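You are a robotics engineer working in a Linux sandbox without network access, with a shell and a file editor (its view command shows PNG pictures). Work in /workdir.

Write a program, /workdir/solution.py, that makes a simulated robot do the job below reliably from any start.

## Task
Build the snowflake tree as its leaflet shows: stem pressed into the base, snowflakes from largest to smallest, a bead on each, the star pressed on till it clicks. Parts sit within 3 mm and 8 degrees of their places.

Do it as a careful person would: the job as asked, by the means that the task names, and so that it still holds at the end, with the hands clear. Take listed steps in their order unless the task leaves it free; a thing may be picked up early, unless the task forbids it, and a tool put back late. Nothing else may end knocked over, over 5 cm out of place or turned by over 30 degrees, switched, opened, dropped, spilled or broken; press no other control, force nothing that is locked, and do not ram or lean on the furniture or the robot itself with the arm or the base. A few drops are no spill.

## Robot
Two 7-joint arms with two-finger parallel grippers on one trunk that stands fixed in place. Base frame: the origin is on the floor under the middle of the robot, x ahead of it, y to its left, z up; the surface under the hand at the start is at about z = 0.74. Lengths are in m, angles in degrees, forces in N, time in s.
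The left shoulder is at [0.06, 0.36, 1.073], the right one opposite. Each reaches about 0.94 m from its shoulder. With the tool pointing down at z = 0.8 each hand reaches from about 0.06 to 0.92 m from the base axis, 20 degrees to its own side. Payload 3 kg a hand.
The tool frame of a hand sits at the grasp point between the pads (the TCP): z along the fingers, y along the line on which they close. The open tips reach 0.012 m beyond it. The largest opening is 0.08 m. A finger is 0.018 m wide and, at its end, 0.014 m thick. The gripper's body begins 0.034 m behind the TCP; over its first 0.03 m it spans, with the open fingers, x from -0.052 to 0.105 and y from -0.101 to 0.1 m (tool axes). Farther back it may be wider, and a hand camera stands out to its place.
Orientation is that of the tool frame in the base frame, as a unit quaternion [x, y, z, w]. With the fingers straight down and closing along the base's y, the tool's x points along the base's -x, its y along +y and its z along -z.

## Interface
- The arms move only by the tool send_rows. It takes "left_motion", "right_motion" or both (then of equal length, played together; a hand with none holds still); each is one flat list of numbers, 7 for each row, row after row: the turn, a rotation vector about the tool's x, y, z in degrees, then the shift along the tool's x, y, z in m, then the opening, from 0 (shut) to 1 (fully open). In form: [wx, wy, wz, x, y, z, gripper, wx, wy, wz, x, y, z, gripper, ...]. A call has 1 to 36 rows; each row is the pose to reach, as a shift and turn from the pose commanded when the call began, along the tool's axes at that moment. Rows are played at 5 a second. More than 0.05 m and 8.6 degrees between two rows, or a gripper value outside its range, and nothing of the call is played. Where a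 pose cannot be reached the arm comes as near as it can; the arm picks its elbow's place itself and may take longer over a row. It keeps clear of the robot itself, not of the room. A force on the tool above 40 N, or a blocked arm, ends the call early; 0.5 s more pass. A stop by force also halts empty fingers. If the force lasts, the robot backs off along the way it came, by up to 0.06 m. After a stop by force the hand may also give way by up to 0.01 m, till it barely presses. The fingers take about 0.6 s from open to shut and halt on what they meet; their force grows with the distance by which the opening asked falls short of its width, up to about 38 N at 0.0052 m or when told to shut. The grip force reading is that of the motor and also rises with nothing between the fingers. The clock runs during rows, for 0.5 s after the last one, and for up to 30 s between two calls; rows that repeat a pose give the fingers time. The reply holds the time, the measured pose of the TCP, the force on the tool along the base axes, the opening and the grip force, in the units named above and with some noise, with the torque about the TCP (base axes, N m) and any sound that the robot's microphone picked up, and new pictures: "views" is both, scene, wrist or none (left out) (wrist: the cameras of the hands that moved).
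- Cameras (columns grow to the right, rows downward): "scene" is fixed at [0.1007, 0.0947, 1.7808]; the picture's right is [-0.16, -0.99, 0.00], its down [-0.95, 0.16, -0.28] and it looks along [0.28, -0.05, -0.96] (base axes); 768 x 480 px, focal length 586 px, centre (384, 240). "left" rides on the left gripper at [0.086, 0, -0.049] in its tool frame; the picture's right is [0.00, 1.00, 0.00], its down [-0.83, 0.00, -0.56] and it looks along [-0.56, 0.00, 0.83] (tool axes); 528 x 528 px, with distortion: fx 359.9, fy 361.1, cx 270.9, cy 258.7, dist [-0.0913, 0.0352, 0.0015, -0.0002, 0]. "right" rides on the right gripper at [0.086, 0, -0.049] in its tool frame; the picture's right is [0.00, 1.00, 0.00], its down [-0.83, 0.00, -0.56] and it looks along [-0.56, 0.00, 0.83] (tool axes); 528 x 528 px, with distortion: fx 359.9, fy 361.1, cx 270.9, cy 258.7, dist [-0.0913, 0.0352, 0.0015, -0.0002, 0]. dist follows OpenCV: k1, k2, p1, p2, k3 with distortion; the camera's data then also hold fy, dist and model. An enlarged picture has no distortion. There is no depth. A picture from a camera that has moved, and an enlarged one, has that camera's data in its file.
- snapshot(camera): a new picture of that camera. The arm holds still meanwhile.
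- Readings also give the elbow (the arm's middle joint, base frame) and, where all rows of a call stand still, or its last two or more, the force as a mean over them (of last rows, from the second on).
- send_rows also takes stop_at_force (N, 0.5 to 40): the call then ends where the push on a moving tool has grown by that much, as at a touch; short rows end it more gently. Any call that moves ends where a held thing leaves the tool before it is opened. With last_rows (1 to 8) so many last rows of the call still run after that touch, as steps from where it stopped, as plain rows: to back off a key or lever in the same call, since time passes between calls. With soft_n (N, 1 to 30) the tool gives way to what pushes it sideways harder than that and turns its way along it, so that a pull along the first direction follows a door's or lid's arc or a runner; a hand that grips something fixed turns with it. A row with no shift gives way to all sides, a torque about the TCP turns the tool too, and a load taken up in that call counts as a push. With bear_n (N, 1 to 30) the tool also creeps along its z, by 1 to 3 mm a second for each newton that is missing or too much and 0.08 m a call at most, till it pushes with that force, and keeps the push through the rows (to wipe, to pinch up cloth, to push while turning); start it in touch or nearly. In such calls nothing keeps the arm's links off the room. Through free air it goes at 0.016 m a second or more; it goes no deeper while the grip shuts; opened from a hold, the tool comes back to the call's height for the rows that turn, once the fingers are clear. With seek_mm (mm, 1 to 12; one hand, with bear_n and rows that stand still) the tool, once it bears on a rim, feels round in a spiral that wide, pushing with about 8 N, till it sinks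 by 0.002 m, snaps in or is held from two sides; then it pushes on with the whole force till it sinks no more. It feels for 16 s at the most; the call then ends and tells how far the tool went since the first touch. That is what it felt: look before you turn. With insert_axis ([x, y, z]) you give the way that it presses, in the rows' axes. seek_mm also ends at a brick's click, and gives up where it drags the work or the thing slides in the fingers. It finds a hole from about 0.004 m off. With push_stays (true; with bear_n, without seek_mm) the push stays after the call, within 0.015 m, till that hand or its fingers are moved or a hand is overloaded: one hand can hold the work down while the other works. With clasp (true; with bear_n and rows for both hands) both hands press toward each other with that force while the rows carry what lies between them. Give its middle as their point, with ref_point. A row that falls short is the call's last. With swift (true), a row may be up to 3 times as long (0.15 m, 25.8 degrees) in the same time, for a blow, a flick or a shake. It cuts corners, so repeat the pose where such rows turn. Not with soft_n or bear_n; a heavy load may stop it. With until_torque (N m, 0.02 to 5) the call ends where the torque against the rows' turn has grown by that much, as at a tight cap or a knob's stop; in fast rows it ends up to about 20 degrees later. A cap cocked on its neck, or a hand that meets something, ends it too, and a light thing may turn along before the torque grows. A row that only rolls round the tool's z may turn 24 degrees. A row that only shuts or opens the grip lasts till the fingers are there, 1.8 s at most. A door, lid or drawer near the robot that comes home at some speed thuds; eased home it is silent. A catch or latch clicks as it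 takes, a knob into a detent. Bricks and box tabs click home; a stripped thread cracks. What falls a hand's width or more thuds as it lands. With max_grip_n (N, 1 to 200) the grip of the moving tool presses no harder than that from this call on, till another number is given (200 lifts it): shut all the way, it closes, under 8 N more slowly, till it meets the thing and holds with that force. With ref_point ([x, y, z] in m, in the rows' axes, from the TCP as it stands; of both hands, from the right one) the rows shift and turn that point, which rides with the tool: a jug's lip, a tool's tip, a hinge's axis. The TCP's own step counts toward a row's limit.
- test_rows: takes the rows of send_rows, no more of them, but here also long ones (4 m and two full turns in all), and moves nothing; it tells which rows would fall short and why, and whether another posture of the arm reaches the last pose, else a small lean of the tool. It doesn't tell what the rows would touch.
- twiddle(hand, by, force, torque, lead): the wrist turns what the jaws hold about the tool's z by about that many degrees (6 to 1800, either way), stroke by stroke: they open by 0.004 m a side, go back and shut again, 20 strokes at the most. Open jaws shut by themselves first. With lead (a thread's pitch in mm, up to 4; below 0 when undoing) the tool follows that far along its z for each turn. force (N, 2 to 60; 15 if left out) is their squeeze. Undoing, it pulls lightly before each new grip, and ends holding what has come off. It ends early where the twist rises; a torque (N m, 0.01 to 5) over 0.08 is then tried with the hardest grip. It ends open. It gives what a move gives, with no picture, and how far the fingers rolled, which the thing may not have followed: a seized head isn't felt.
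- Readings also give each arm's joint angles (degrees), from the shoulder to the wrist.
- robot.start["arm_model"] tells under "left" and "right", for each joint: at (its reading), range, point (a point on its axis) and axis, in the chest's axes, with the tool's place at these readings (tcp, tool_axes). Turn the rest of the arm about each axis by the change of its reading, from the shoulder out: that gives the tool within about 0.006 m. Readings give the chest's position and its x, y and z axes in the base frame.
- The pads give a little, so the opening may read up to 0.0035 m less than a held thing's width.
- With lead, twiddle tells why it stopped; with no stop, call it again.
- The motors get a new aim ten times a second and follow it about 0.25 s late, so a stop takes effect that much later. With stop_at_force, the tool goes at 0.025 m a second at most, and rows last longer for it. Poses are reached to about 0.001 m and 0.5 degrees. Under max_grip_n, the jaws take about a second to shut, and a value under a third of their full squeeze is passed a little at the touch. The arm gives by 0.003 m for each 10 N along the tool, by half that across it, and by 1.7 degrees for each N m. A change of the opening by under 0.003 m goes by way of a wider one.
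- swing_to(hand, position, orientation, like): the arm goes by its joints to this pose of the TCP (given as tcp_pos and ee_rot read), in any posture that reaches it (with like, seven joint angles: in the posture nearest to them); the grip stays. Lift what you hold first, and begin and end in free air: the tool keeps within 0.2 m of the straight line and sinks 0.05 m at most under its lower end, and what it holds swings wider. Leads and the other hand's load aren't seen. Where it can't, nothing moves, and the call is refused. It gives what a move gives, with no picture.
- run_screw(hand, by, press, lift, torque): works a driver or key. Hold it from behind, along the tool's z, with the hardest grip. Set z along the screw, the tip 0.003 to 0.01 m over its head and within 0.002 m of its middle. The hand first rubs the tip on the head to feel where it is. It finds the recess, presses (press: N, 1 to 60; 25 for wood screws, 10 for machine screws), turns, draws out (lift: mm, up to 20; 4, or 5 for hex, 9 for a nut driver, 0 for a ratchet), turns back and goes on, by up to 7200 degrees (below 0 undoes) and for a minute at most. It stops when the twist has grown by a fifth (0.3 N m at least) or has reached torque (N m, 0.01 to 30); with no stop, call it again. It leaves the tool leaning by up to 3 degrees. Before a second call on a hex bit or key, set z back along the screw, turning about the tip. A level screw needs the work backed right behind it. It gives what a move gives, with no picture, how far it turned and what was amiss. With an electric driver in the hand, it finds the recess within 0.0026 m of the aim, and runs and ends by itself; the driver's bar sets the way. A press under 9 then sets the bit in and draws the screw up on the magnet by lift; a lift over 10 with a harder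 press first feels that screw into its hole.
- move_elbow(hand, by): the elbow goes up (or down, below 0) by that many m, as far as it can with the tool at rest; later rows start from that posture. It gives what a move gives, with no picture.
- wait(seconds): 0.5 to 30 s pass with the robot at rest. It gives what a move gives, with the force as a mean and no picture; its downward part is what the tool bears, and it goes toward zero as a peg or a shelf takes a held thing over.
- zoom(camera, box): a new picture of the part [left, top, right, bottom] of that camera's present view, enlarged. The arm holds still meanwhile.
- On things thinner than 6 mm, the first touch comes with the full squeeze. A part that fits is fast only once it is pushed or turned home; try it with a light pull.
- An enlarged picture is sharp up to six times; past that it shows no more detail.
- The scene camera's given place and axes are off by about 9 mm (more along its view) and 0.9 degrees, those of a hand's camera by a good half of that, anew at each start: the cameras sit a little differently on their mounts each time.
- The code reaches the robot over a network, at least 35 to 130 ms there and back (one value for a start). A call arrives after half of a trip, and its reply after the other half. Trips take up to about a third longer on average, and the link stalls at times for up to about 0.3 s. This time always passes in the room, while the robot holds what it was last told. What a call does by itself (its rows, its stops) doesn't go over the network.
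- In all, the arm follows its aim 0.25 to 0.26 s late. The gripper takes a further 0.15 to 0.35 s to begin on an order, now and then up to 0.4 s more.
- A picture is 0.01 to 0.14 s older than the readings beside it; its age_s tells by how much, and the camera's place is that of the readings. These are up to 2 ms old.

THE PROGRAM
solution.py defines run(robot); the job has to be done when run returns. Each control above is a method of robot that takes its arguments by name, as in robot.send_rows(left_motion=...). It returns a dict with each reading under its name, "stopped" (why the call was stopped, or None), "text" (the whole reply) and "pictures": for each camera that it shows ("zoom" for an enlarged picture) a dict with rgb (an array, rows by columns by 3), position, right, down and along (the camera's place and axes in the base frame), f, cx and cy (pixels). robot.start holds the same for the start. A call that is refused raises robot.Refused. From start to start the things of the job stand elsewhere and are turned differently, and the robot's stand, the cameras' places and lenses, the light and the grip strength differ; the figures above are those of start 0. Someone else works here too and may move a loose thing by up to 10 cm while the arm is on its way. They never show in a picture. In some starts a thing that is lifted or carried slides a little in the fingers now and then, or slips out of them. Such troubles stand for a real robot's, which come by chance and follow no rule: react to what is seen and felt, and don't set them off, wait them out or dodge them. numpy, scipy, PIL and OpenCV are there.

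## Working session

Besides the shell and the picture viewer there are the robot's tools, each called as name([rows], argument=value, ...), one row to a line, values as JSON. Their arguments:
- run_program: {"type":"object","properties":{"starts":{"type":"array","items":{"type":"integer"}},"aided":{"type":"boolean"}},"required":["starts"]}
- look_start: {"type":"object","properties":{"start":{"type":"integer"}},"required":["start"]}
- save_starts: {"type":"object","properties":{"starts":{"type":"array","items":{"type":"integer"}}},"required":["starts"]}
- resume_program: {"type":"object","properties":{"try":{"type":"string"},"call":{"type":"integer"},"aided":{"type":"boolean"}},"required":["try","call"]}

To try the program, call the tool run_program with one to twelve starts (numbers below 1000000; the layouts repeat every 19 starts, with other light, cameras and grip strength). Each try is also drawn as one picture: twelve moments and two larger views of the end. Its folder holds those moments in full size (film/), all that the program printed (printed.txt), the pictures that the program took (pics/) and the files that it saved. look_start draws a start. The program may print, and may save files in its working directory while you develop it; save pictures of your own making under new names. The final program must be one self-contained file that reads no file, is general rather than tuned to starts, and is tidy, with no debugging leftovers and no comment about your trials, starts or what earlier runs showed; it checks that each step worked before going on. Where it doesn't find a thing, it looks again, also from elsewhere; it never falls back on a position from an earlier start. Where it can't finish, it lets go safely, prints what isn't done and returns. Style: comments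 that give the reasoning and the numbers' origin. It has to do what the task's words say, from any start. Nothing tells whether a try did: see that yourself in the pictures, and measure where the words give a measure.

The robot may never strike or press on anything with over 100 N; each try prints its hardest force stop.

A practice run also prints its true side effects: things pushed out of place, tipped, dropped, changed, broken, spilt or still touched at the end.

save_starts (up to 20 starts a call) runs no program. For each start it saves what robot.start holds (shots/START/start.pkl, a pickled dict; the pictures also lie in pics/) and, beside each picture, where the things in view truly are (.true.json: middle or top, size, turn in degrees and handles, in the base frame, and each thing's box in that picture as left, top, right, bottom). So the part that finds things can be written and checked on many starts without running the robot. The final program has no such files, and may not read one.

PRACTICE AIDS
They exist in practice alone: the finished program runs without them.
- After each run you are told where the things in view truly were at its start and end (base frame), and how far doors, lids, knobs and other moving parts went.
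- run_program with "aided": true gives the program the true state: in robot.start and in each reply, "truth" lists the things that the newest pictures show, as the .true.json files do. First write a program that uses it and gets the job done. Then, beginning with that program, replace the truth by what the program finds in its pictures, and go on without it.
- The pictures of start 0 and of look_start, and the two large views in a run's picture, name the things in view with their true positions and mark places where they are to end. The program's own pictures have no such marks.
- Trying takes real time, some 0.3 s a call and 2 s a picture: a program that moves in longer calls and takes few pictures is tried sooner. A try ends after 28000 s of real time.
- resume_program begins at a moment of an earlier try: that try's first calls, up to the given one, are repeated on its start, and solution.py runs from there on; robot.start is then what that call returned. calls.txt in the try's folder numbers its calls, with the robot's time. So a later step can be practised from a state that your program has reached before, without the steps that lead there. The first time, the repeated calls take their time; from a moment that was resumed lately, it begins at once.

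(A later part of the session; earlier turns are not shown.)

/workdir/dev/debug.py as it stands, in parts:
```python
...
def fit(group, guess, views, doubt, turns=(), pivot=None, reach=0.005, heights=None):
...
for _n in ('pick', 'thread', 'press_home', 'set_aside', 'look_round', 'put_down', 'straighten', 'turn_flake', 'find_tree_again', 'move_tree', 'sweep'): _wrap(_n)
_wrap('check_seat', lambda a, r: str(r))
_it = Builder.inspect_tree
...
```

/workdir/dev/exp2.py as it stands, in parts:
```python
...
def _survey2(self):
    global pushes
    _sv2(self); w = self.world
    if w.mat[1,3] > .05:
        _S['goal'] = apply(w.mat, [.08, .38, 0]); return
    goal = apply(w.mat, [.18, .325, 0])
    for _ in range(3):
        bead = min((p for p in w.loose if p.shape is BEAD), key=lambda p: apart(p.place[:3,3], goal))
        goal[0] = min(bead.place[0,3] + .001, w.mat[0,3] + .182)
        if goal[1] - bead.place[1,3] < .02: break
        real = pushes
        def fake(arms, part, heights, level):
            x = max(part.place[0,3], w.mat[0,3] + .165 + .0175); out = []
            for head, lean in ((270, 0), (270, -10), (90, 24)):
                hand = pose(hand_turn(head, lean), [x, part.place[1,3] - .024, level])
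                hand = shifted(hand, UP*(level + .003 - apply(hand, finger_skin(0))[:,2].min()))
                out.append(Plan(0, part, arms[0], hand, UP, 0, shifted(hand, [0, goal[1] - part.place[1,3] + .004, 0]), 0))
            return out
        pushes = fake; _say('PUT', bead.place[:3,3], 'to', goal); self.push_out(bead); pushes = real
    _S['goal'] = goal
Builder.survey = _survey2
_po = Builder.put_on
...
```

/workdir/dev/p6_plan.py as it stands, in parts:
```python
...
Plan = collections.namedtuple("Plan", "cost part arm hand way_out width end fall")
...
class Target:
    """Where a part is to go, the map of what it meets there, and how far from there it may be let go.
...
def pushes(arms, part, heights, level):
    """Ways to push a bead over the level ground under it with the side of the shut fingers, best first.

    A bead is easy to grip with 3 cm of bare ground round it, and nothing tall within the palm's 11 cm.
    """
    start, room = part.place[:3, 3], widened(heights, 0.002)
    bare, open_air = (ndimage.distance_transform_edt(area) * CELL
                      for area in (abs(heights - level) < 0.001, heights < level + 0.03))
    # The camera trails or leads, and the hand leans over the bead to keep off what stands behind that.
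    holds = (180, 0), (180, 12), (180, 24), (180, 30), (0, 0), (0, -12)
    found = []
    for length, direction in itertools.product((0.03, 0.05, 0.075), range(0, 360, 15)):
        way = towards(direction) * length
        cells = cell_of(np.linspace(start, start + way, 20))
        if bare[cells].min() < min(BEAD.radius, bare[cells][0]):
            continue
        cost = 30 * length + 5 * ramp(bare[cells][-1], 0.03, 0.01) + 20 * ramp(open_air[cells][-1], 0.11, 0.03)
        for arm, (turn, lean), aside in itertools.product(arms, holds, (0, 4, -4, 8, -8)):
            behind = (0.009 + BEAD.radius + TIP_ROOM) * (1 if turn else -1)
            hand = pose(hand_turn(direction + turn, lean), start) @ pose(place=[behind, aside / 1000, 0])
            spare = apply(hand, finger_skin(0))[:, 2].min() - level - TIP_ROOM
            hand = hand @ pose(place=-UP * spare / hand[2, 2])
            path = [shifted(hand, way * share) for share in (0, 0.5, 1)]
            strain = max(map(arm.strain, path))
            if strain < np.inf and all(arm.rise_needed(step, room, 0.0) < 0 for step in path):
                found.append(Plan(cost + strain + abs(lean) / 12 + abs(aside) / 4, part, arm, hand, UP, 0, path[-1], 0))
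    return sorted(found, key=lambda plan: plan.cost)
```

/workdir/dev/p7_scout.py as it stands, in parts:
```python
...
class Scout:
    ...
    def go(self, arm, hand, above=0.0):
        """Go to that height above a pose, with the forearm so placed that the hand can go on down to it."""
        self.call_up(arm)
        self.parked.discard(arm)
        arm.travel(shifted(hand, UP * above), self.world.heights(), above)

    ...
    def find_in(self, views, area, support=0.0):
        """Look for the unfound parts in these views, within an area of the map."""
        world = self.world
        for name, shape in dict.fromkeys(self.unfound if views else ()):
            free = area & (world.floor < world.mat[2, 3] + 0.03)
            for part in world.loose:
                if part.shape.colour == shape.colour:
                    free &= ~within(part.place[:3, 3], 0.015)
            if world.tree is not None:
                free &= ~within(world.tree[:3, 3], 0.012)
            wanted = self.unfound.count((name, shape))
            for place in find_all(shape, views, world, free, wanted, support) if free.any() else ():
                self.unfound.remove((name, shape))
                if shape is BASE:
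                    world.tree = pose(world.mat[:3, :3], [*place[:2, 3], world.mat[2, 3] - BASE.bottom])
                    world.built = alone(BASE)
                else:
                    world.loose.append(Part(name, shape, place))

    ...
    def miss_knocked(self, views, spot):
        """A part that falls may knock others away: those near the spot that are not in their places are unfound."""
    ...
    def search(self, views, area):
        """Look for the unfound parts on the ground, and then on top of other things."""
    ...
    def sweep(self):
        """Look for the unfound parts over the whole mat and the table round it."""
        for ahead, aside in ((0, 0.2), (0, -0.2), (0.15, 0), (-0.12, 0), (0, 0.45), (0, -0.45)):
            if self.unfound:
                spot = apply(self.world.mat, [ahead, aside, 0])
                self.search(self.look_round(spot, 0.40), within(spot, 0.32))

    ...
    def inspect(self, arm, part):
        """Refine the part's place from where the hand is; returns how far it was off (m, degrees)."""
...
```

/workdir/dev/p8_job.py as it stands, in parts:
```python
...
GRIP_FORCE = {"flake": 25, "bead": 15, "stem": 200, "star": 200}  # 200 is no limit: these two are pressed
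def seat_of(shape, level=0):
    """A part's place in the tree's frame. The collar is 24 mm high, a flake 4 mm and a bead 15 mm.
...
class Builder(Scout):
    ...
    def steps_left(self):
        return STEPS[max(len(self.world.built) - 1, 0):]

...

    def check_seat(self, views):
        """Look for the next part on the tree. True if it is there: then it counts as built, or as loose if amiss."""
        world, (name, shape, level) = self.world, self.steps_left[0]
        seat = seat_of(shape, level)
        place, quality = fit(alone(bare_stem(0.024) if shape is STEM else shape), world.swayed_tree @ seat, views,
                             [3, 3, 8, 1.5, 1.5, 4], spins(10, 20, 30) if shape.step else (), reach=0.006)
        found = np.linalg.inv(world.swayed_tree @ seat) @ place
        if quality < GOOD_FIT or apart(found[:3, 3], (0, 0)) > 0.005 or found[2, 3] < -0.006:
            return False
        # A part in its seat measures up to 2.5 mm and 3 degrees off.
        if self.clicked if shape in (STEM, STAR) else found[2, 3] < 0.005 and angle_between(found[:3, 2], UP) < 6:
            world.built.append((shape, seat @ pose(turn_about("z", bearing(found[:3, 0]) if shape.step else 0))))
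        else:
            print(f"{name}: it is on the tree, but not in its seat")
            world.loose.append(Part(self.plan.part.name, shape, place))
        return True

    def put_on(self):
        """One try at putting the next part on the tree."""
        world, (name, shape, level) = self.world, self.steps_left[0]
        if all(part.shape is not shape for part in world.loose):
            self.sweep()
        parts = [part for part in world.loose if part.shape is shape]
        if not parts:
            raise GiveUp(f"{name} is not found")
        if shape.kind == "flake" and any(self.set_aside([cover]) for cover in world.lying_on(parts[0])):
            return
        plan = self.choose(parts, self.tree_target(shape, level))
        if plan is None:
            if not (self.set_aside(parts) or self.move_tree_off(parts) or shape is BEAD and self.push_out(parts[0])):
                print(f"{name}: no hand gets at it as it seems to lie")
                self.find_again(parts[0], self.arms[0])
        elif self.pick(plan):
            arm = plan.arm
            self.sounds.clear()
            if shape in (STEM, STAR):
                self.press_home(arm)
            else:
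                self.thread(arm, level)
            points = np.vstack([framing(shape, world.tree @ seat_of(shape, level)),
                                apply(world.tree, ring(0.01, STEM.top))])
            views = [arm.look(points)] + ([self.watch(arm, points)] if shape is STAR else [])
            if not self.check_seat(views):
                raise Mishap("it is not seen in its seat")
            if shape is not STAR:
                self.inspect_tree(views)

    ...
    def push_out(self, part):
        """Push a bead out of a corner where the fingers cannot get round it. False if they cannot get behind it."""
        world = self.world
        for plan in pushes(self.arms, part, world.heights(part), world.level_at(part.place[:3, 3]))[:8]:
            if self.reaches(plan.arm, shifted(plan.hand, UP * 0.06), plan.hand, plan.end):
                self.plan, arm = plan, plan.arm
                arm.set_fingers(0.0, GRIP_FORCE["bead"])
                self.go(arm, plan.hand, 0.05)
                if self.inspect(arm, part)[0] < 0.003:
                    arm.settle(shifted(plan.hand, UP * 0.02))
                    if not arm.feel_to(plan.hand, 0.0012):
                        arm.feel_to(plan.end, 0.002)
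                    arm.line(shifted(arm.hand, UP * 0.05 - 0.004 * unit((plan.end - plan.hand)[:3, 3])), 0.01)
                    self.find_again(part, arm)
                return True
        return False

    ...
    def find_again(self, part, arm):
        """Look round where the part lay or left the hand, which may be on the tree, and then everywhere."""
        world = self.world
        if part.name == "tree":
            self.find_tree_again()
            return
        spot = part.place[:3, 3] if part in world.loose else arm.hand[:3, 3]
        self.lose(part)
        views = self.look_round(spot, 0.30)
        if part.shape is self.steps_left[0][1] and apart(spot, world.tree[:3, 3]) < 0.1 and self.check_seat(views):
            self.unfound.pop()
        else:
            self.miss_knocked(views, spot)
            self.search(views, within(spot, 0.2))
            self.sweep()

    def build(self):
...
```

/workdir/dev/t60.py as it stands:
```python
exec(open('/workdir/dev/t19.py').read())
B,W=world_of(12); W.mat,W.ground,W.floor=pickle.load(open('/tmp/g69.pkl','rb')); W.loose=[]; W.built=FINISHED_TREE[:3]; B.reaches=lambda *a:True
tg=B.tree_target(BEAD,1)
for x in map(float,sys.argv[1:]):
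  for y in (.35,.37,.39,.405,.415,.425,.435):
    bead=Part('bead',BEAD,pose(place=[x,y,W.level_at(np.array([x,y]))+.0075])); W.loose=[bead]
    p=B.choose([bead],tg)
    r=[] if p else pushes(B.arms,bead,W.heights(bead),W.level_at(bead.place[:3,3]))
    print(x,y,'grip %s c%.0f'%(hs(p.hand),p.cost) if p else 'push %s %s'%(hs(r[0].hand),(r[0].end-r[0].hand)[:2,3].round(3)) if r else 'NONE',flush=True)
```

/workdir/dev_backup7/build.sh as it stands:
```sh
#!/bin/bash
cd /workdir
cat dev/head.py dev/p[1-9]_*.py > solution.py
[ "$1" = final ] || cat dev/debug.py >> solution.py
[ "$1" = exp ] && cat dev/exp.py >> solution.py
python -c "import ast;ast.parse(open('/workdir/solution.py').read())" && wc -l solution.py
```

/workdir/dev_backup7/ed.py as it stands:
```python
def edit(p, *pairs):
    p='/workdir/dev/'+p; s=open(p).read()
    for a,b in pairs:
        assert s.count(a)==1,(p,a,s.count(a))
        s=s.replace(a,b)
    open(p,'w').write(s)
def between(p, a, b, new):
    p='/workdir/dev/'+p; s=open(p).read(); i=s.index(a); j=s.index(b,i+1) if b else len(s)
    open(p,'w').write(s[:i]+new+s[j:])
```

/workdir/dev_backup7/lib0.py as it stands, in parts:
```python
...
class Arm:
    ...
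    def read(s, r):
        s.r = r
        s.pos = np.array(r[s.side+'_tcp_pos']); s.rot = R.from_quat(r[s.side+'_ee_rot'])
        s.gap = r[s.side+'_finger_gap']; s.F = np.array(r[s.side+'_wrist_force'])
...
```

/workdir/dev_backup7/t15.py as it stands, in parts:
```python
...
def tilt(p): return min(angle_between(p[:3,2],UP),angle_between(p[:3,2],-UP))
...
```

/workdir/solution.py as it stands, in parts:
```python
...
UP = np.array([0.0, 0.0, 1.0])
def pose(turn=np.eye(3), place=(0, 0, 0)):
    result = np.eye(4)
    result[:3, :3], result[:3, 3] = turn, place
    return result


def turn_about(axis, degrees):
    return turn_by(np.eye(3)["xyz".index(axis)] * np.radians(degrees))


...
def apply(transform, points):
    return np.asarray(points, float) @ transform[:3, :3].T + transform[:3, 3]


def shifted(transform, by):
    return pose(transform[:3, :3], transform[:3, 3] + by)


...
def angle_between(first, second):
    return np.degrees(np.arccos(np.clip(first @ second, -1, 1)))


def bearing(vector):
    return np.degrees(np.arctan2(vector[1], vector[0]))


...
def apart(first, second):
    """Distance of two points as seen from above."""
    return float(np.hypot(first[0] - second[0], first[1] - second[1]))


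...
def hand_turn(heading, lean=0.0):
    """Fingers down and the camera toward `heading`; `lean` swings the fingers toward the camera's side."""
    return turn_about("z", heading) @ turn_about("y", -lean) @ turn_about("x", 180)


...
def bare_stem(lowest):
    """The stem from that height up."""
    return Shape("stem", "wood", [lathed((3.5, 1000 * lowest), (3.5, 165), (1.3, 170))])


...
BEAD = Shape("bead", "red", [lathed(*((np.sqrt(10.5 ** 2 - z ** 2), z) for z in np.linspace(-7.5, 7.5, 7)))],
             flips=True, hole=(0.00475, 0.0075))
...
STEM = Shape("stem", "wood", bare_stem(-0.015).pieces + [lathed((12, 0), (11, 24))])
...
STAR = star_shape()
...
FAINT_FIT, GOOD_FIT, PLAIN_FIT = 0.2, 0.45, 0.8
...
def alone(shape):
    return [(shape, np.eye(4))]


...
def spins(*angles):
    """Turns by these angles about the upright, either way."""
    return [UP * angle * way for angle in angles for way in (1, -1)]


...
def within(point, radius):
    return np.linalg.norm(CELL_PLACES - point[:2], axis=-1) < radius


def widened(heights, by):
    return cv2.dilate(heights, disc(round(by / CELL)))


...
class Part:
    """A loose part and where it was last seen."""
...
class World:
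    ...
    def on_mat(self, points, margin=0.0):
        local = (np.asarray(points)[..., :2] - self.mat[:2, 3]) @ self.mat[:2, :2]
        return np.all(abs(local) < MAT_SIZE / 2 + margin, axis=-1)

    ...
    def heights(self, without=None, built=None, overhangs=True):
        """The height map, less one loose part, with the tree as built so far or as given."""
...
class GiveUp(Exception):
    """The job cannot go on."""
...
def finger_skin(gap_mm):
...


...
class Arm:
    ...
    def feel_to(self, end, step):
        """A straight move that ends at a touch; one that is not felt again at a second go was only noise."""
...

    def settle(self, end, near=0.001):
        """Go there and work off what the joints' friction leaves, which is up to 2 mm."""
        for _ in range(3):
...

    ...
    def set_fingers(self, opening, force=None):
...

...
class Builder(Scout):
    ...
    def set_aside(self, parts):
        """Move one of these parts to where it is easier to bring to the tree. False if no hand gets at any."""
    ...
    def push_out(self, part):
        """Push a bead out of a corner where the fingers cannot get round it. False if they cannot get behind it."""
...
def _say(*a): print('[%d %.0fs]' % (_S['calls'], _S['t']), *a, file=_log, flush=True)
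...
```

```bash
cd /workdir; cp -r dev dev_backup8; cat > /tmp/e.py <<'E'
exec(open('dev/ed.py').read())
between('p8_job.py','    def check_seat(','    def put_on(','''    def check_seat(self, views):
        """Where the next part is on the tree, or None, and whether that is its seat: then it counts as built."""
        world, (_, shape, level) = self.world, self.steps_left[0]
        seat = seat_of(shape, level)
        place, quality = fit(alone(bare_stem(0.024) if shape is STEM else shape), world.swayed_tree @ seat, views,
                             [3, 3, 8, 1.5, 1.5, 4], spins(10, 20, 30) if shape.step else (), reach=0.006)
        found = np.linalg.inv(world.swayed_tree @ seat) @ place
        if quality < GOOD_FIT or apart(found[:3, 3], (0, 0)) > 0.005 or found[2, 3] < -0.006:
            return None, False
        # A part in its seat measures up to 2.5 mm and 3 degrees off. A bead's round outline hardly shows a tilt.
        lies_flat = found[2, 3] < 0.005 and (shape is BEAD or angle_between(found[:3, 2], UP) < 6)
        seated = self.clicked if shape in (STEM, STAR) else lies_flat
        if seated:
            world.built.append((shape, seat @ pose(turn_about("z", bearing(found[:3, 0]) if shape.step else 0))))
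        return place, seated

''')
edit('p8_job.py',
('''            raise GiveUp(f"{name} is not found")
''','''            raise GiveUp(f"{name} is not found")
        # One that is stuck on the stem has to be seated before another goes on.
        parts = [part for part in parts if apart(part.place[:3, 3], world.tree[:3, 3]) < 0.01] or parts
'''),
('            if not self.check_seat(views):\n','            if not self.check_seat(views)[1]:\n'),
('''        if part.shape is self.steps_left[0][1] and apart(spot, world.tree[:3, 3]) < 0.1 and self.check_seat(views):
            self.unfound.pop()
        else:
            self.miss_knocked(views, spot)
            self.search(views, within(spot, 0.2))
            self.sweep()
''','''        was_due = part.shape is self.steps_left[0][1] and apart(spot, world.tree[:3, 3]) < 0.1
        place, seated = self.check_seat(views) if was_due else (None, False)
        if place is None:
            self.miss_knocked(views, spot)
            self.search(views, within(spot, 0.2))
            self.sweep()
        else:
            self.unfound.pop()
            if not seated:
                world.loose.append(Part(part.name, part.shape, place))
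'''),
('''                arm.set_fingers(0.0, GRIP_FORCE["bead"])
                self.go(arm, plan.hand, 0.05)
                if self.inspect(arm, part)[0] < 0.003:
                    arm.settle(shifted(plan.hand, UP * 0.02))
                    if not arm.feel_to(plan.hand, 0.0012):
                        arm.feel_to(plan.end, 0.002)
''','''                arm.set_fingers(0.04)  # shut, they would hide it from the camera
                self.go(arm, plan.hand, 0.05)
                if self.inspect(arm, part)[0] < 0.003:
                    arm.set_fingers(0.0, GRIP_FORCE["bead"])
                    arm.settle(shifted(plan.hand, UP * 0.02))
                    blocked = arm.feel_to(plan.hand, 0.0012)
                    for _ in range(0 if blocked else 6):  # under leaning fingers it sticks and slips
                        if not arm.feel_to(plan.end, 0.002):
                            break
'''))
edit('p7_scout.py',('''                if part.shape.colour == shape.colour:
                    free &= ~within(part.place[:3, 3], 0.015)
''','''                if part.shape.colour == shape.colour:  # seen aslant, a bead would pass for a higher one beside it
                    free &= ~within(part.place[:3, 3], 0.015 + (support if shape is BEAD else 0))
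'''))
E
python /tmp/e.py; sed -i "s/_wrap('check_seat', lambda a, r: str(r))/_wrap('check_seat', lambda a, r: '%s %s' % (r[0] is not None, r[1]))\n_wrap('push_out')/" dev/debug.py; sed -i "/_wrap('push_out'/d" dev/exp2.py; grep -n check_seat dev/exp.py dev/debug.py; awk 'length>120' dev/p*.py; dev/build.sh; cat dev/exp2.py >> solution.py; cat dev/exp.py
```

```text
dev/debug.py:53:        if name not in ('choose', 'bring', 'check_seat'): _say(name, [n for n,_,_ in self.steps_left[:1]])
dev/debug.py:65:_wrap('check_seat', lambda a, r: '%s %s' % (r[0] is not None, r[1]))
2293 solution.py

# ======================= FAULT EXPERIMENTS (not in the final file)
CHANCE = {'stem': .4, 'star': .5, 'flake': .25, 'bead': .2}
_F = {'rng': None, 'cut': None, 'open_from': None, 'done': set()}
_rows = Arm.rows
def _r(self, poses):
    r = _rows(self, poses)
    if _F['open_from'] is not None:
        m = r[self.side + '_motion']
        for i in range(_F['open_from'], len(poses)): m[7*i+6] = min((self.gap + .014)/.08, 1)
    return r
Arm.rows = _r
_send = Arm.send
def _s(self, poses, **k):
    if _F['cut'] is None or not self.load: return _send(self, poses, **k)
    n = int(_F['cut']*len(poses)); _F['cut'] = None
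    poses = (poses + [poses[-1]]*5)[:n+4]; head, tail = poses[:-8], poses[-8:]
    if head: _send(self, head)
    load, self.load = self.load, None
    _F['open_from'] = max(len(tail)-5, 0); _send(self, tail); _F['open_from'] = None
    _say('FAULT drop at', self.hand[:3,3])
    self.opening = self.gap; _send(self, [self.hand]*3); self.opening = 0; self.load = load
    return _send(self, [self.hand]*8)
Arm.send = _s
_bring = Builder.bring
def _br(self, arm, target_of, entry, at_tree=True):
    if _F['rng'] is None: _F['rng'] = np.random.default_rng(int(arm.robot.start['pictures']['left']['rgb'].sum()))
    name = self.steps_left[0][0]
    if at_tree and name not in _F['done']:
        _F['done'].add(name)
        if _F['rng'].random() < CHANCE[arm.load.shape.kind]: _F['cut'] = _F['rng'].random()
    return _bring(self, arm, target_of, entry, at_tree)
Builder.bring = _br
_true_up = Builder.true_up
def _tu(self):
    global askew
    if 'knock' not in _F['done']:
        _F['done'].add('knock'); self.inspect_finished(); real = askew
        for k in _F['rng'].choice(7, 2, replace=False):
            angle = _F['rng'].choice([-1, 1])*_F['rng'].uniform(8, 28); askew = lambda shape, seat: angle
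            _say('FAULT turn flake', k+1, -angle)
            try: self.turn_flake(*self.world.built[2+2*k])
            finally: askew = real
            self.inspect_finished()
    return _true_up(self)
Builder.true_up = _tu
```

run_program(starts=[2,6,21,25], aided=true)

```text
start 2: the program ran to its end; ended at 598 s after 319 calls; force stops 0; side effects: none; picture: runs/034_start2/film.png
truly, at the start (base frame, m): huge green snowflake middle [0.685, 0.25, 0.766], turned -90.0 degrees; red wooden bead middle [0.778, 0.244, 0.747], turned 43.0 degrees; large white snowflake middle [0.69, -0.305, 0.766], turned -67.0 degrees; red wooden bead middle [0.45, 0.013, 0.759], turned 151.0 degrees; large green snowflake middle [0.54, 0.24, 0.766], turned -44.0 degrees; red wooden bead middle [0.442, -0.204, 0.759], turned 137.0 degrees; medium white snowflake middle [0.55, -0.3, 0.766], turned -21.0 degrees; red wooden bead middle [0.531, 0.008, 0.759], turned -172.0 degrees; medium green snowflake middle [0.7, 0.115, 0.766], turned 2.0 degrees; red wooden bead middle [0.53, 0.075, 0.759], turned -81.0 degrees; small white snowflake middle [0.705, -0.175, 0.766], turned 25.0 degrees; red wooden bead middle [0.412, 0.165, 0.747], turned -88.0 degrees; small green snowflake middle [0.59, 0.12, 0.766], turned 48.0 degrees; red wooden bead middle [0.734, -0.021, 0.759], turned -86.0 degrees; tree stem middle [0.6, -0.18, 0.845], turned -90.0 degrees; gold star topper middle [0.485, -0.225, 0.783], turned -90.0 degrees
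truly, at the end (base frame, m): huge green snowflake middle [0.64, -0.029, 0.8], turned -90.0 degrees; red wooden bead middle [0.64, -0.031, 0.81], turned 34.0 degrees; large white snowflake middle [0.69, -0.305, 0.766], turned -67.0 degrees; red wooden bead middle [0.45, 0.013, 0.759], turned 151.0 degrees; large green snowflake middle [0.54, 0.24, 0.766], turned -44.0 degrees; red wooden bead middle [0.442, -0.204, 0.759], turned 137.0 degrees; medium white snowflake middle [0.55, -0.3, 0.766], turned -21.0 degrees; red wooden bead middle [0.531, 0.008, 0.759], turned -172.0 degrees; medium green snowflake middle [0.7, 0.115, 0.766], turned 2.0 degrees; red wooden bead middle [0.53, 0.075, 0.759], turned -82.0 degrees; small white snowflake middle [0.705, -0.175, 0.766], turned 25.0 degrees; red wooden bead middle [0.412, 0.165, 0.747], turned -88.0 degrees; small green snowflake middle [0.59, 0.12, 0.766], turned 48.0 degrees; red wooden bead middle [0.734, -0.021, 0.759], turned -86.0 degrees; tree stem middle [0.64, -0.031, 0.852], turned -94.0 degrees; gold star topper middle [0.485, -0.225, 0.783], turned -90.0 degrees
flake 1: it slipped out of the fingers
Stopped, because experiment over. Not done: flake 2, bead 2, flake 3, bead 3, flake 4, bead 4, flake 5, bead 5, flake 6, bead 6, flake 7, bead 7, star.

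start 6: the program ran to its end; ended at 450 s after 228 calls; force stops 0; side effects: none; picture: runs/034_start6/film.png
truly, at the start (base frame, m): huge green snowflake middle [0.735, 0.25, 0.766], turned -90.0 degrees; red wooden bead middle [0.839, 0.156, 0.75], turned -13.0 degrees; large white snowflake middle [0.74, -0.305, 0.766], turned -67.0 degrees; red wooden bead middle [0.499, 0.019, 0.759], turned -7.0 degrees; large green snowflake middle [0.59, 0.24, 0.766], turned -44.0 degrees; red wooden bead middle [0.829, 0.222, 0.747], turned 164.0 degrees; medium white snowflake middle [0.6, -0.3, 0.766], turned -21.0 degrees; red wooden bead middle [0.465, -0.135, 0.747], turned 69.0 degrees; medium green snowflake middle [0.75, 0.115, 0.766], turned 2.0 degrees; red wooden bead middle [0.648, -0.144, 0.759], turned 93.0 degrees; small white snowflake middle [0.755, -0.175, 0.766], turned 25.0 degrees; red wooden bead middle [0.611, 0.054, 0.759], turned 7.0 degrees; small green snowflake middle [0.64, 0.12, 0.766], turned 48.0 degrees; red wooden bead middle [0.679, 0.056, 0.759], turned 167.0 degrees; tree stem middle [0.65, -0.18, 0.845], turned -90.0 degrees; gold star topper middle [0.535, -0.225, 0.783], turned -90.0 degrees
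truly, at the end (base frame, m): huge green snowflake middle [0.69, -0.03, 0.8], turned -90.0 degrees; red wooden bead middle [0.839, 0.156, 0.75], turned -13.0 degrees; large white snowflake middle [0.74, -0.305, 0.766], turned -67.0 degrees; red wooden bead middle [0.499, 0.019, 0.759], turned -7.0 degrees; large green snowflake middle [0.59, 0.24, 0.766], turned -44.0 degrees; red wooden bead middle [0.69, -0.029, 0.81], turned 164.0 degrees; medium white snowflake middle [0.6, -0.3, 0.766], turned -21.0 degrees; red wooden bead middle [0.465, -0.135, 0.747], turned 69.0 degrees; medium green snowflake middle [0.75, 0.115, 0.766], turned 2.0 degrees; red wooden bead middle [0.648, -0.144, 0.759], turned 93.0 degrees; small white snowflake middle [0.755, -0.175, 0.766], turned 25.0 degrees; red wooden bead middle [0.611, 0.054, 0.759], turned 7.0 degrees; small green snowflake middle [0.64, 0.12, 0.766], turned 48.0 degrees; red wooden bead middle [0.679, 0.056, 0.759], turned 167.0 degrees; tree stem middle [0.69, -0.029, 0.852], turned -87.0 degrees; gold star topper middle [0.535, -0.225, 0.783], turned -90.0 degrees
truly, parts that move: red mailer right back ear turns from 90 (shut) to 0 (open) degrees: 0 at the start, 0 to 0 on the way, 0 at the end
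Stopped, because experiment over. Not done: flake 2, bead 2, flake 3, bead 3, flake 4, bead 4, flake 5, bead 5, flake 6, bead 6, flake 7, bead 7, star.

start 21: the program ran to its end; ended at 465 s after 247 calls; force stops 0; side effects: none; picture: runs/034_start21/film.png
truly, at the start (base frame, m): huge green snowflake middle [0.685, 0.25, 0.766], turned -90.0 degrees; red wooden bead middle [0.778, 0.244, 0.747], turned 43.0 degrees; large white snowflake middle [0.69, -0.305, 0.766], turned -67.0 degrees; red wooden bead middle [0.45, 0.013, 0.759], turned 151.0 degrees; large green snowflake middle [0.54, 0.24, 0.766], turned -44.0 degrees; red wooden bead middle [0.442, -0.204, 0.759], turned 137.0 degrees; medium white snowflake middle [0.55, -0.3, 0.766], turned -21.0 degrees; red wooden bead middle [0.531, 0.008, 0.759], turned -172.0 degrees; medium green snowflake middle [0.7, 0.115, 0.766], turned 2.0 degrees; red wooden bead middle [0.53, 0.075, 0.759], turned -81.0 degrees; small white snowflake middle [0.705, -0.175, 0.766], turned 25.0 degrees; red wooden bead middle [0.412, 0.165, 0.747], turned -88.0 degrees; small green snowflake middle [0.59, 0.12, 0.766], turned 48.0 degrees; red wooden bead middle [0.734, -0.021, 0.759], turned -86.0 degrees; tree stem middle [0.6, -0.18, 0.845], turned -90.0 degrees; gold star topper middle [0.485, -0.225, 0.783], turned -90.0 degrees
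truly, at the end (base frame, m): huge green snowflake middle [0.64, -0.03, 0.8], turned -90.0 degrees; red wooden bead middle [0.64, -0.03, 0.81], turned 29.0 degrees; large white snowflake middle [0.69, -0.305, 0.766], turned -67.0 degrees; red wooden bead middle [0.45, 0.013, 0.759], turned 151.0 degrees; large green snowflake middle [0.54, 0.24, 0.766], turned -44.0 degrees; red wooden bead middle [0.442, -0.204, 0.759], turned 137.0 degrees; medium white snowflake middle [0.55, -0.3, 0.766], turned -21.0 degrees; red wooden bead middle [0.531, 0.008, 0.759], turned -172.0 degrees; medium green snowflake middle [0.7, 0.115, 0.766], turned 2.0 degrees; red wooden bead middle [0.53, 0.075, 0.759], turned -81.0 degrees; small white snowflake middle [0.705, -0.175, 0.766], turned 25.0 degrees; red wooden bead middle [0.412, 0.165, 0.747], turned -88.0 degrees; small green snowflake middle [0.59, 0.12, 0.766], turned 48.0 degrees; red wooden bead middle [0.734, -0.021, 0.759], turned -86.0 degrees; tree stem middle [0.64, -0.03, 0.852], turned -89.0 degrees; gold star topper middle [0.485, -0.225, 0.783], turned -90.0 degrees
Stopped, because experiment over. Not done: flake 2, bead 2, flake 3, bead 3, flake 4, bead 4, flake 5, bead 5, flake 6, bead 6, flake 7, bead 7, star.

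start 25: the program ran to its end; ended at 445 s after 232 calls; force stops 0; side effects: none; picture: runs/034_start25/film.png
truly, at the start (base frame, m): huge green snowflake middle [0.735, 0.25, 0.766], turned -90.0 degrees; red wooden bead middle [0.839, 0.156, 0.75], turned -13.0 degrees; large white snowflake middle [0.74, -0.305, 0.766], turned -67.0 degrees; red wooden bead middle [0.499, 0.019, 0.759], turned -7.0 degrees; large green snowflake middle [0.59, 0.24, 0.766], turned -44.0 degrees; red wooden bead middle [0.829, 0.222, 0.747], turned 164.0 degrees; medium white snowflake middle [0.6, -0.3, 0.766], turned -21.0 degrees; red wooden bead middle [0.465, -0.135, 0.747], turned 69.0 degrees; medium green snowflake middle [0.75, 0.115, 0.766], turned 2.0 degrees; red wooden bead middle [0.648, -0.144, 0.759], turned 93.0 degrees; small white snowflake middle [0.755, -0.175, 0.766], turned 25.0 degrees; red wooden bead middle [0.611, 0.054, 0.759], turned 7.0 degrees; small green snowflake middle [0.64, 0.12, 0.766], turned 48.0 degrees; red wooden bead middle [0.679, 0.056, 0.759], turned 167.0 degrees; tree stem middle [0.65, -0.18, 0.845], turned -90.0 degrees; gold star topper middle [0.535, -0.225, 0.783], turned -90.0 degrees
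truly, at the end (base frame, m): huge green snowflake middle [0.69, -0.03, 0.8], turned -91.0 degrees; red wooden bead middle [0.839, 0.156, 0.75], turned -13.0 degrees; large white snowflake middle [0.74, -0.305, 0.766], turned -67.0 degrees; red wooden bead middle [0.499, 0.019, 0.759], turned -7.0 degrees; large green snowflake middle [0.59, 0.24, 0.766], turned -44.0 degrees; red wooden bead middle [0.69, -0.031, 0.81], turned 168.0 degrees; medium white snowflake middle [0.6, -0.3, 0.766], turned -21.0 degrees; red wooden bead middle [0.465, -0.135, 0.747], turned 69.0 degrees; medium green snowflake middle [0.75, 0.115, 0.766], turned 2.0 degrees; red wooden bead middle [0.648, -0.144, 0.759], turned 93.0 degrees; small white snowflake middle [0.755, -0.175, 0.766], turned 25.0 degrees; red wooden bead middle [0.611, 0.054, 0.759], turned 7.0 degrees; small green snowflake middle [0.64, 0.12, 0.766], turned 48.0 degrees; red wooden bead middle [0.679, 0.056, 0.759], turned 167.0 degrees; tree stem middle [0.689, -0.031, 0.852], turned -88.0 degrees; gold star topper middle [0.535, -0.225, 0.783], turned -90.0 degrees
Stopped, because experiment over. Not done: flake 2, bead 2, flake 3, bead 3, flake 4, bead 4, flake 5, bead 5, flake 6, bead 6, flake 7, bead 7, star.
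```

```bash
cd /workdir; for s in 2 6 21 25; do echo "=== $s"; sed -n '/PUT/,$p' runs/034_start$s/log.txt | grep  "PUT\|found bead\|choose bead\|MISHAP\|push_out \[\|check_seat bead\|send_rows left" | cut -c1-120 | head -30; done
```

```text
=== 2
[64 88s] PUT [0.7777 0.2443 0.7469] to [0.7787 0.2952 0.7514]
[64 88s] push_out ['stem']
[92 162s]   found bead [0.7791 0.2942 0.7469] tilt 0 ERR [ 0.1 -0.8 -0.1] yaw 0.0 truetilt 0
[139 244s]     send_rows left {} [0.6439, 0.0818, 0.8873] [-1.1, 0.4, 1.2] 0.0273 stopped in row 9 (left hand): the held
[140 246s] MISHAP in bring it slipped out of the fingers
[140 246s] MISHAP in thread it slipped out of the fingers
[170 289s]     send_rows left {'stop_at_force': 3} [0.6855, 0.1605, 0.7645] [-0.5, -0.4, 0.4] 0.0715 stopped in row 5 (l
[171 291s]     send_rows left {'stop_at_force': 3} [0.6854, 0.1604, 0.7642] [0.0, 0.3, 0.6] 0.0715 stopped in row 4 (lef
[187 315s] push_out ['bead 1']
[213 380s]   found bead [0.7794 0.2668 0.7469] tilt 0 ERR [ 0.4 -0.2 -0.1] yaw -0.0 truetilt 0
[213 380s] push_out ['bead 1']
[221 412s]     send_rows left {'stop_at_force': 3} [0.7792, 0.2862, 0.7668] [0.8, -0.3, 0.6] 0.0002 stopped in row 12 (l
[222 413s]     send_rows left {'stop_at_force': 3} [0.7791, 0.2861, 0.7668] [0.2, -0.1, 0.0] 0.0002 stopped in row 3 (le
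[238 435s]   found bead [0.7794 0.2668 0.7469] tilt 0 ERR [ 0.4 -0.2 -0.1] yaw -0.0 truetilt 0
[238 435s] push_out ['bead 1']
[246 469s]     send_rows left {'stop_at_force': 3} [0.7789, 0.2871, 0.7667] [-1.0, -0.5, 0.1] 0.0003 stopped in row 12 (
[247 470s]     send_rows left {'stop_at_force': 3} [0.7791, 0.2872, 0.7667] [0.2, -0.1, 1.7] 0.0002 stopped in row 3 (le
[262 491s]   found bead [0.7793 0.2668 0.7469] tilt 0 ERR [ 0.3 -0.2 -0.1] yaw 0.0 truetilt 0
[262 491s] push_out ['bead 1']
[270 514s]     send_rows left {'stop_at_force': 3} [0.7783, 0.2875, 0.7626] [-0.4, -0.5, 0.0] 0.0 stopped in row 14 (lef
[272 517s]     send_rows left {'stop_at_force': 3} [0.78, 0.2803, 0.7578] [-0.7, 0.1, -0.9] 0.0 stopped in row 5 (left h
[273 522s]     send_rows left {'stop_at_force': 3} [0.7788, 0.246, 0.7574] [-0.9, -0.6, 0.1] 0.0 stopped in row 19 (left
[274 523s]     send_rows left {'stop_at_force': 3} [0.7791, 0.2389, 0.7566] [0.0, -0.1, 0.7] 0.0 stopped in row 6 (left 
[290 545s]   found bead [0.7816 0.2197 0.7469] tilt 0 ERR [ 0.6 -0.3 -0.1] yaw 0.0 truetilt 0
[291 545s]   choose bead left [0.78  0.219 0.758] head 15 tilt 40 cost 16.6 fall 0.028 cpu 7.0
[317 591s]   fit043 check_seat bead q 0.82 d [ 0.6 -0.7  1.9] 1.6 deg tilt 1.2 ERR [0.3 0.3 0.8] yaw -0.0 truetilt 1
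=== 6
[64 93s] PUT [0.8288 0.2217 0.7468] to [0.8298 0.2951 0.7513]
[64 93s] push_out ['stem']
[93 177s]   found bead [0.8264 0.2934 0.7468] tilt 0 ERR [-0.6 -0.6 -0.2] yaw -0.0 truetilt 0
[150 276s] push_out ['bead 1']
[160 313s]     send_rows left {'stop_at_force': 3} [0.8309, 0.2967, 0.7567] [0.8, -0.3, 0.5] 0.0001 stopped in row 11 (l
[173 331s]   found bead [0.8257 0.2656 0.7468] tilt 0 ERR [-0.3 -0.4 -0.2] yaw 0.0 truetilt 0
[173 331s] push_out ['bead 1']
[202 395s]   found bead [0.8253 0.2376 0.7468] tilt 0 ERR [-0.7 -0.4 -0.2] yaw 0.0 truetilt 0
[203 395s]   choose bead left [0.825 0.238 0.756] head -0 tilt 12 cost 24.1 fall 0.094 cpu 10.6
[226 443s]   fit034 check_seat bead q 0.78 d [-0.3 -0.3  1.2] 2.7 deg tilt 2.4 ERR [-0.4 -1.3 -0. ] yaw -0.0 truetilt 1
=== 21
[67 92s] PUT [0.7783 0.2439 0.7469] to [0.7793 0.295  0.7514]
[67 92s] push_out ['stem']
[95 168s]   found bead [0.7798 0.2944 0.7469] tilt 0 ERR [ 0.8 -0.6 -0.1] yaw -0.0 truetilt 0
[152 266s] push_out ['bead 1']
[161 303s]     send_rows left {'stop_at_force': 3} [0.7845, 0.3107, 0.7574] [0.2, 0.3, 0.0] 0.0 stopped in row 3 (left h
[162 305s]     send_rows left {'stop_at_force': 3} [0.7841, 0.3065, 0.7575] [-0.1, 0.8, 0.3] 0.0 stopped in row 4 (left 
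[163 306s]     send_rows left {'stop_at_force': 3} [0.7835, 0.3035, 0.7585] [0.2, 1.2, 0.0] 0.0 stopped in row 4 (left h
[164 308s]     send_rows left {'stop_at_force': 3} [0.7841, 0.2977, 0.757] [-0.4, 0.6, 0.2] 0.0 stopped in row 5 (left h
[165 309s]     send_rows left {'stop_at_force': 3} [0.7837, 0.2958, 0.7572] [1.2, 0.1, 0.0] 0.0 stopped in row 3 (left h
[166 310s]     send_rows left {'stop_at_force': 3} [0.7845, 0.29, 0.7563] [0.3, -0.9, 0.7] 0.0 stopped in row 5 (left ha
[167 312s]     send_rows left {'stop_at_force': 3} [0.784, 0.2881, 0.7569] [-0.2, 0.8, -0.9] 0.0 stopped in row 3 (left 
[168 313s]     send_rows left {'stop_at_force': 3} [0.7843, 0.2862, 0.7575] [0.5, -0.4, 0.2] 0.0 stopped in row 3 (left 
[184 335s]   found bead [0.779  0.2674 0.7469] tilt 0 ERR [ 0.   0.4 -0.1] yaw -0.0 truetilt 0
[184 335s] push_out ['bead 1']
[193 372s]     send_rows left {'stop_at_force': 3} [0.7827, 0.2801, 0.757] [-0.7, 0.0, 0.9] 0.0001 stopped in row 6 (lef
[194 373s]     send_rows left {'stop_at_force': 3} [0.7827, 0.2749, 0.7566] [0.8, -1.1, 0.1] 0.0001 stopped in row 5 (le
[195 374s]     send_rows left {'stop_at_force': 3} [0.7834, 0.2731, 0.7571] [0.1, 0.7, 0.3] 0.0001 stopped in row 3 (lef
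[196 375s]     send_rows left {'stop_at_force': 3} [0.7833, 0.272, 0.7565] [0.8, 0.9, -0.2] 0.0001 stopped in row 2 (lef
[197 376s]     send_rows left {'stop_at_force': 3} [0.7837, 0.27, 0.7567] [0.7, -0.7, -0.2] 0.0001 stopped in row 3 (lef
[198 378s]     send_rows left {'stop_at_force': 3} [0.783, 0.265, 0.7574] [1.0, 0.2, 0.5] 0.0001 stopped in row 5 (left 
[199 381s]     send_rows left {'stop_at_force': 3} [0.7831, 0.2482, 0.7574] [-0.8, 0.7, -0.8] 0.0001 stopped in row 11 (
[200 382s]     send_rows left {'stop_at_force': 3} [0.7832, 0.2439, 0.7573] [0.1, 0.0, -0.1] 0.0001 stopped in row 5 (le
[201 383s]     send_rows left {'stop_at_force': 3} [0.7832, 0.2422, 0.7564] [0.1, 0.1, 0.3] 0.0001 stopped in row 3 (lef
[218 407s]   found bead [0.7785 0.2208 0.7469] tilt 0 ERR [ 0.5 -0.2 -0.1] yaw -0.0 truetilt 0
[219 407s]   choose bead left [0.779 0.221 0.754] head 0 tilt 0 cost 19.8 fall 0.096 cpu 12.7
[245 458s]   fit032 check_seat bead q 0.78 d [ 0.2 -0.7  0.7] 0.9 deg tilt 0.5 ERR [ 0.2 -0.3 -0.4] yaw 0.0 truetilt 1
=== 25
[63 87s] PUT [0.8281 0.2243 0.7467] to [0.8291 0.2963 0.7512]
[63 87s] push_out ['stem']
[91 172s]   found bead [0.8295 0.2955 0.7467] tilt 0 ERR [-0.5  0.5 -0.3] yaw 0.0 truetilt 0
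[152 270s] push_out ['bead 1']
[173 321s]   found bead [0.829  0.2682 0.7467] tilt 0 ERR [ 0.   0.2 -0.3] yaw -0.0 truetilt 0
[173 321s] push_out ['bead 1']
[202 384s]   found bead [0.831  0.2421 0.7467] tilt 0 ERR [-0.   0.1 -0.3] yaw 0.0 truetilt 0
[203 384s]   choose bead left [0.829 0.242 0.758] head 15 tilt 40 cost 17.2 fall 0.028 cpu 10.2
[230 437s]   fit038 check_seat bead q 0.82 d [ 0.1 -0.6  2.6] 1.6 deg tilt 1.3 ERR [0.2 0.5 1.3] yaw -0.0 truetilt 1
```

```bash
cd /workdir; cat > /tmp/e.py <<'E'
exec(open('dev/ed.py').read())
edit('p6_plan.py',('start, room = part.place[:3, 3], widened(heights, 0.002)','start, room = part.place[:3, 3], widened(heights, 0.004)'),
 ('(0, 4, -4, 8, -8)','(0, 5, -5, 10, -10)'),('abs(aside) / 4, part','abs(aside) / 5, part'))
E
python /tmp/e.py; dev/build.sh; (python dev/t60.py .7265 > /tmp/a.txt &  python dev/t60.py .731 > /tmp/b.txt; wait); cat /tmp/a.txt /tmp/b.txt
python - <<'E'
s=open('/workdir/dev/exp2.py').read()
a=s.index("    if w.mat[1,3] > .05:"); b=s.index("Builder.survey = _survey2")
s=s[:a]+'''    k = int(self.arms[0].robot.start['pictures']['left']['rgb'].sum()) % 3
    goal = _S['goal'] = np.array([(.620, .626, .629)[k], (.504, .51, .495)[k], w.mat[2,3]])
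    bead = min((p for p in w.loose if p.shape is BEAD and w.on_mat(p.place[:3,3])), key=lambda p: apart(p.place[:3,3], goal))
    self.aside_target = lambda part: Target(pose(place=[.585, goal[1], w.mat[2,3] - .012 + .0075]), w.heights(part), .008)
    self.set_aside([bead]); del self.aside_target
    bead = min((p for p in w.loose if p.shape is BEAD), key=lambda p: apart(p.place[:3,3], goal))
    real = pushes
    def fake(arms, part, heights, level):
        hand = pose(hand_turn(0, 24), [part.place[0,3] - .027, part.place[1,3], level])
        hand = shifted(hand, UP*(level + .002 - apply(hand, finger_skin(0))[:,2].min()))
        return [Plan(0, part, arms[0], hand, UP, 0, shifted(hand, [goal[0] - part.place[0,3] + .004, 0, 0]), 0)]
    pushes = fake; _say('PUT', bead.place[:3,3], 'to', goal); self.push_out(bead); pushes = real
'''+s[b:]
open('/workdir/dev/exp3.py','w').write(s)
E
dev/build.sh; cat dev/exp3.py >> solution.py
```

```text
2293 solution.py
0.7265 0.35 push [0.736 0.37  0.757] h90 t24 [ 0.   -0.05]
0.7265 0.37 push [0.736 0.392 0.754] h-90 t0 [ 0.    -0.075]
0.7265 0.39 push [0.736 0.41  0.757] h90 t24 [ 0.   -0.03]
0.7265 0.405 push [0.736 0.425 0.757] h90 t24 [ 0.   -0.05]
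0.7265 0.415 NONE
0.7265 0.425 NONE
0.7265 0.435 NONE
0.731 0.35 grip [0.734 0.347 0.757] h15 t24 c24
0.731 0.37 push [0.735 0.392 0.757] h105 t30 [ 0.013 -0.048]
0.731 0.39 push [0.735 0.412 0.757] h105 t30 [ 0.019 -0.072]
0.731 0.405 push [0.735 0.427 0.757] h105 t24 [ 0.019 -0.072]
0.731 0.415 NONE
0.731 0.425 NONE
0.731 0.435 NONE
2293 solution.py
```

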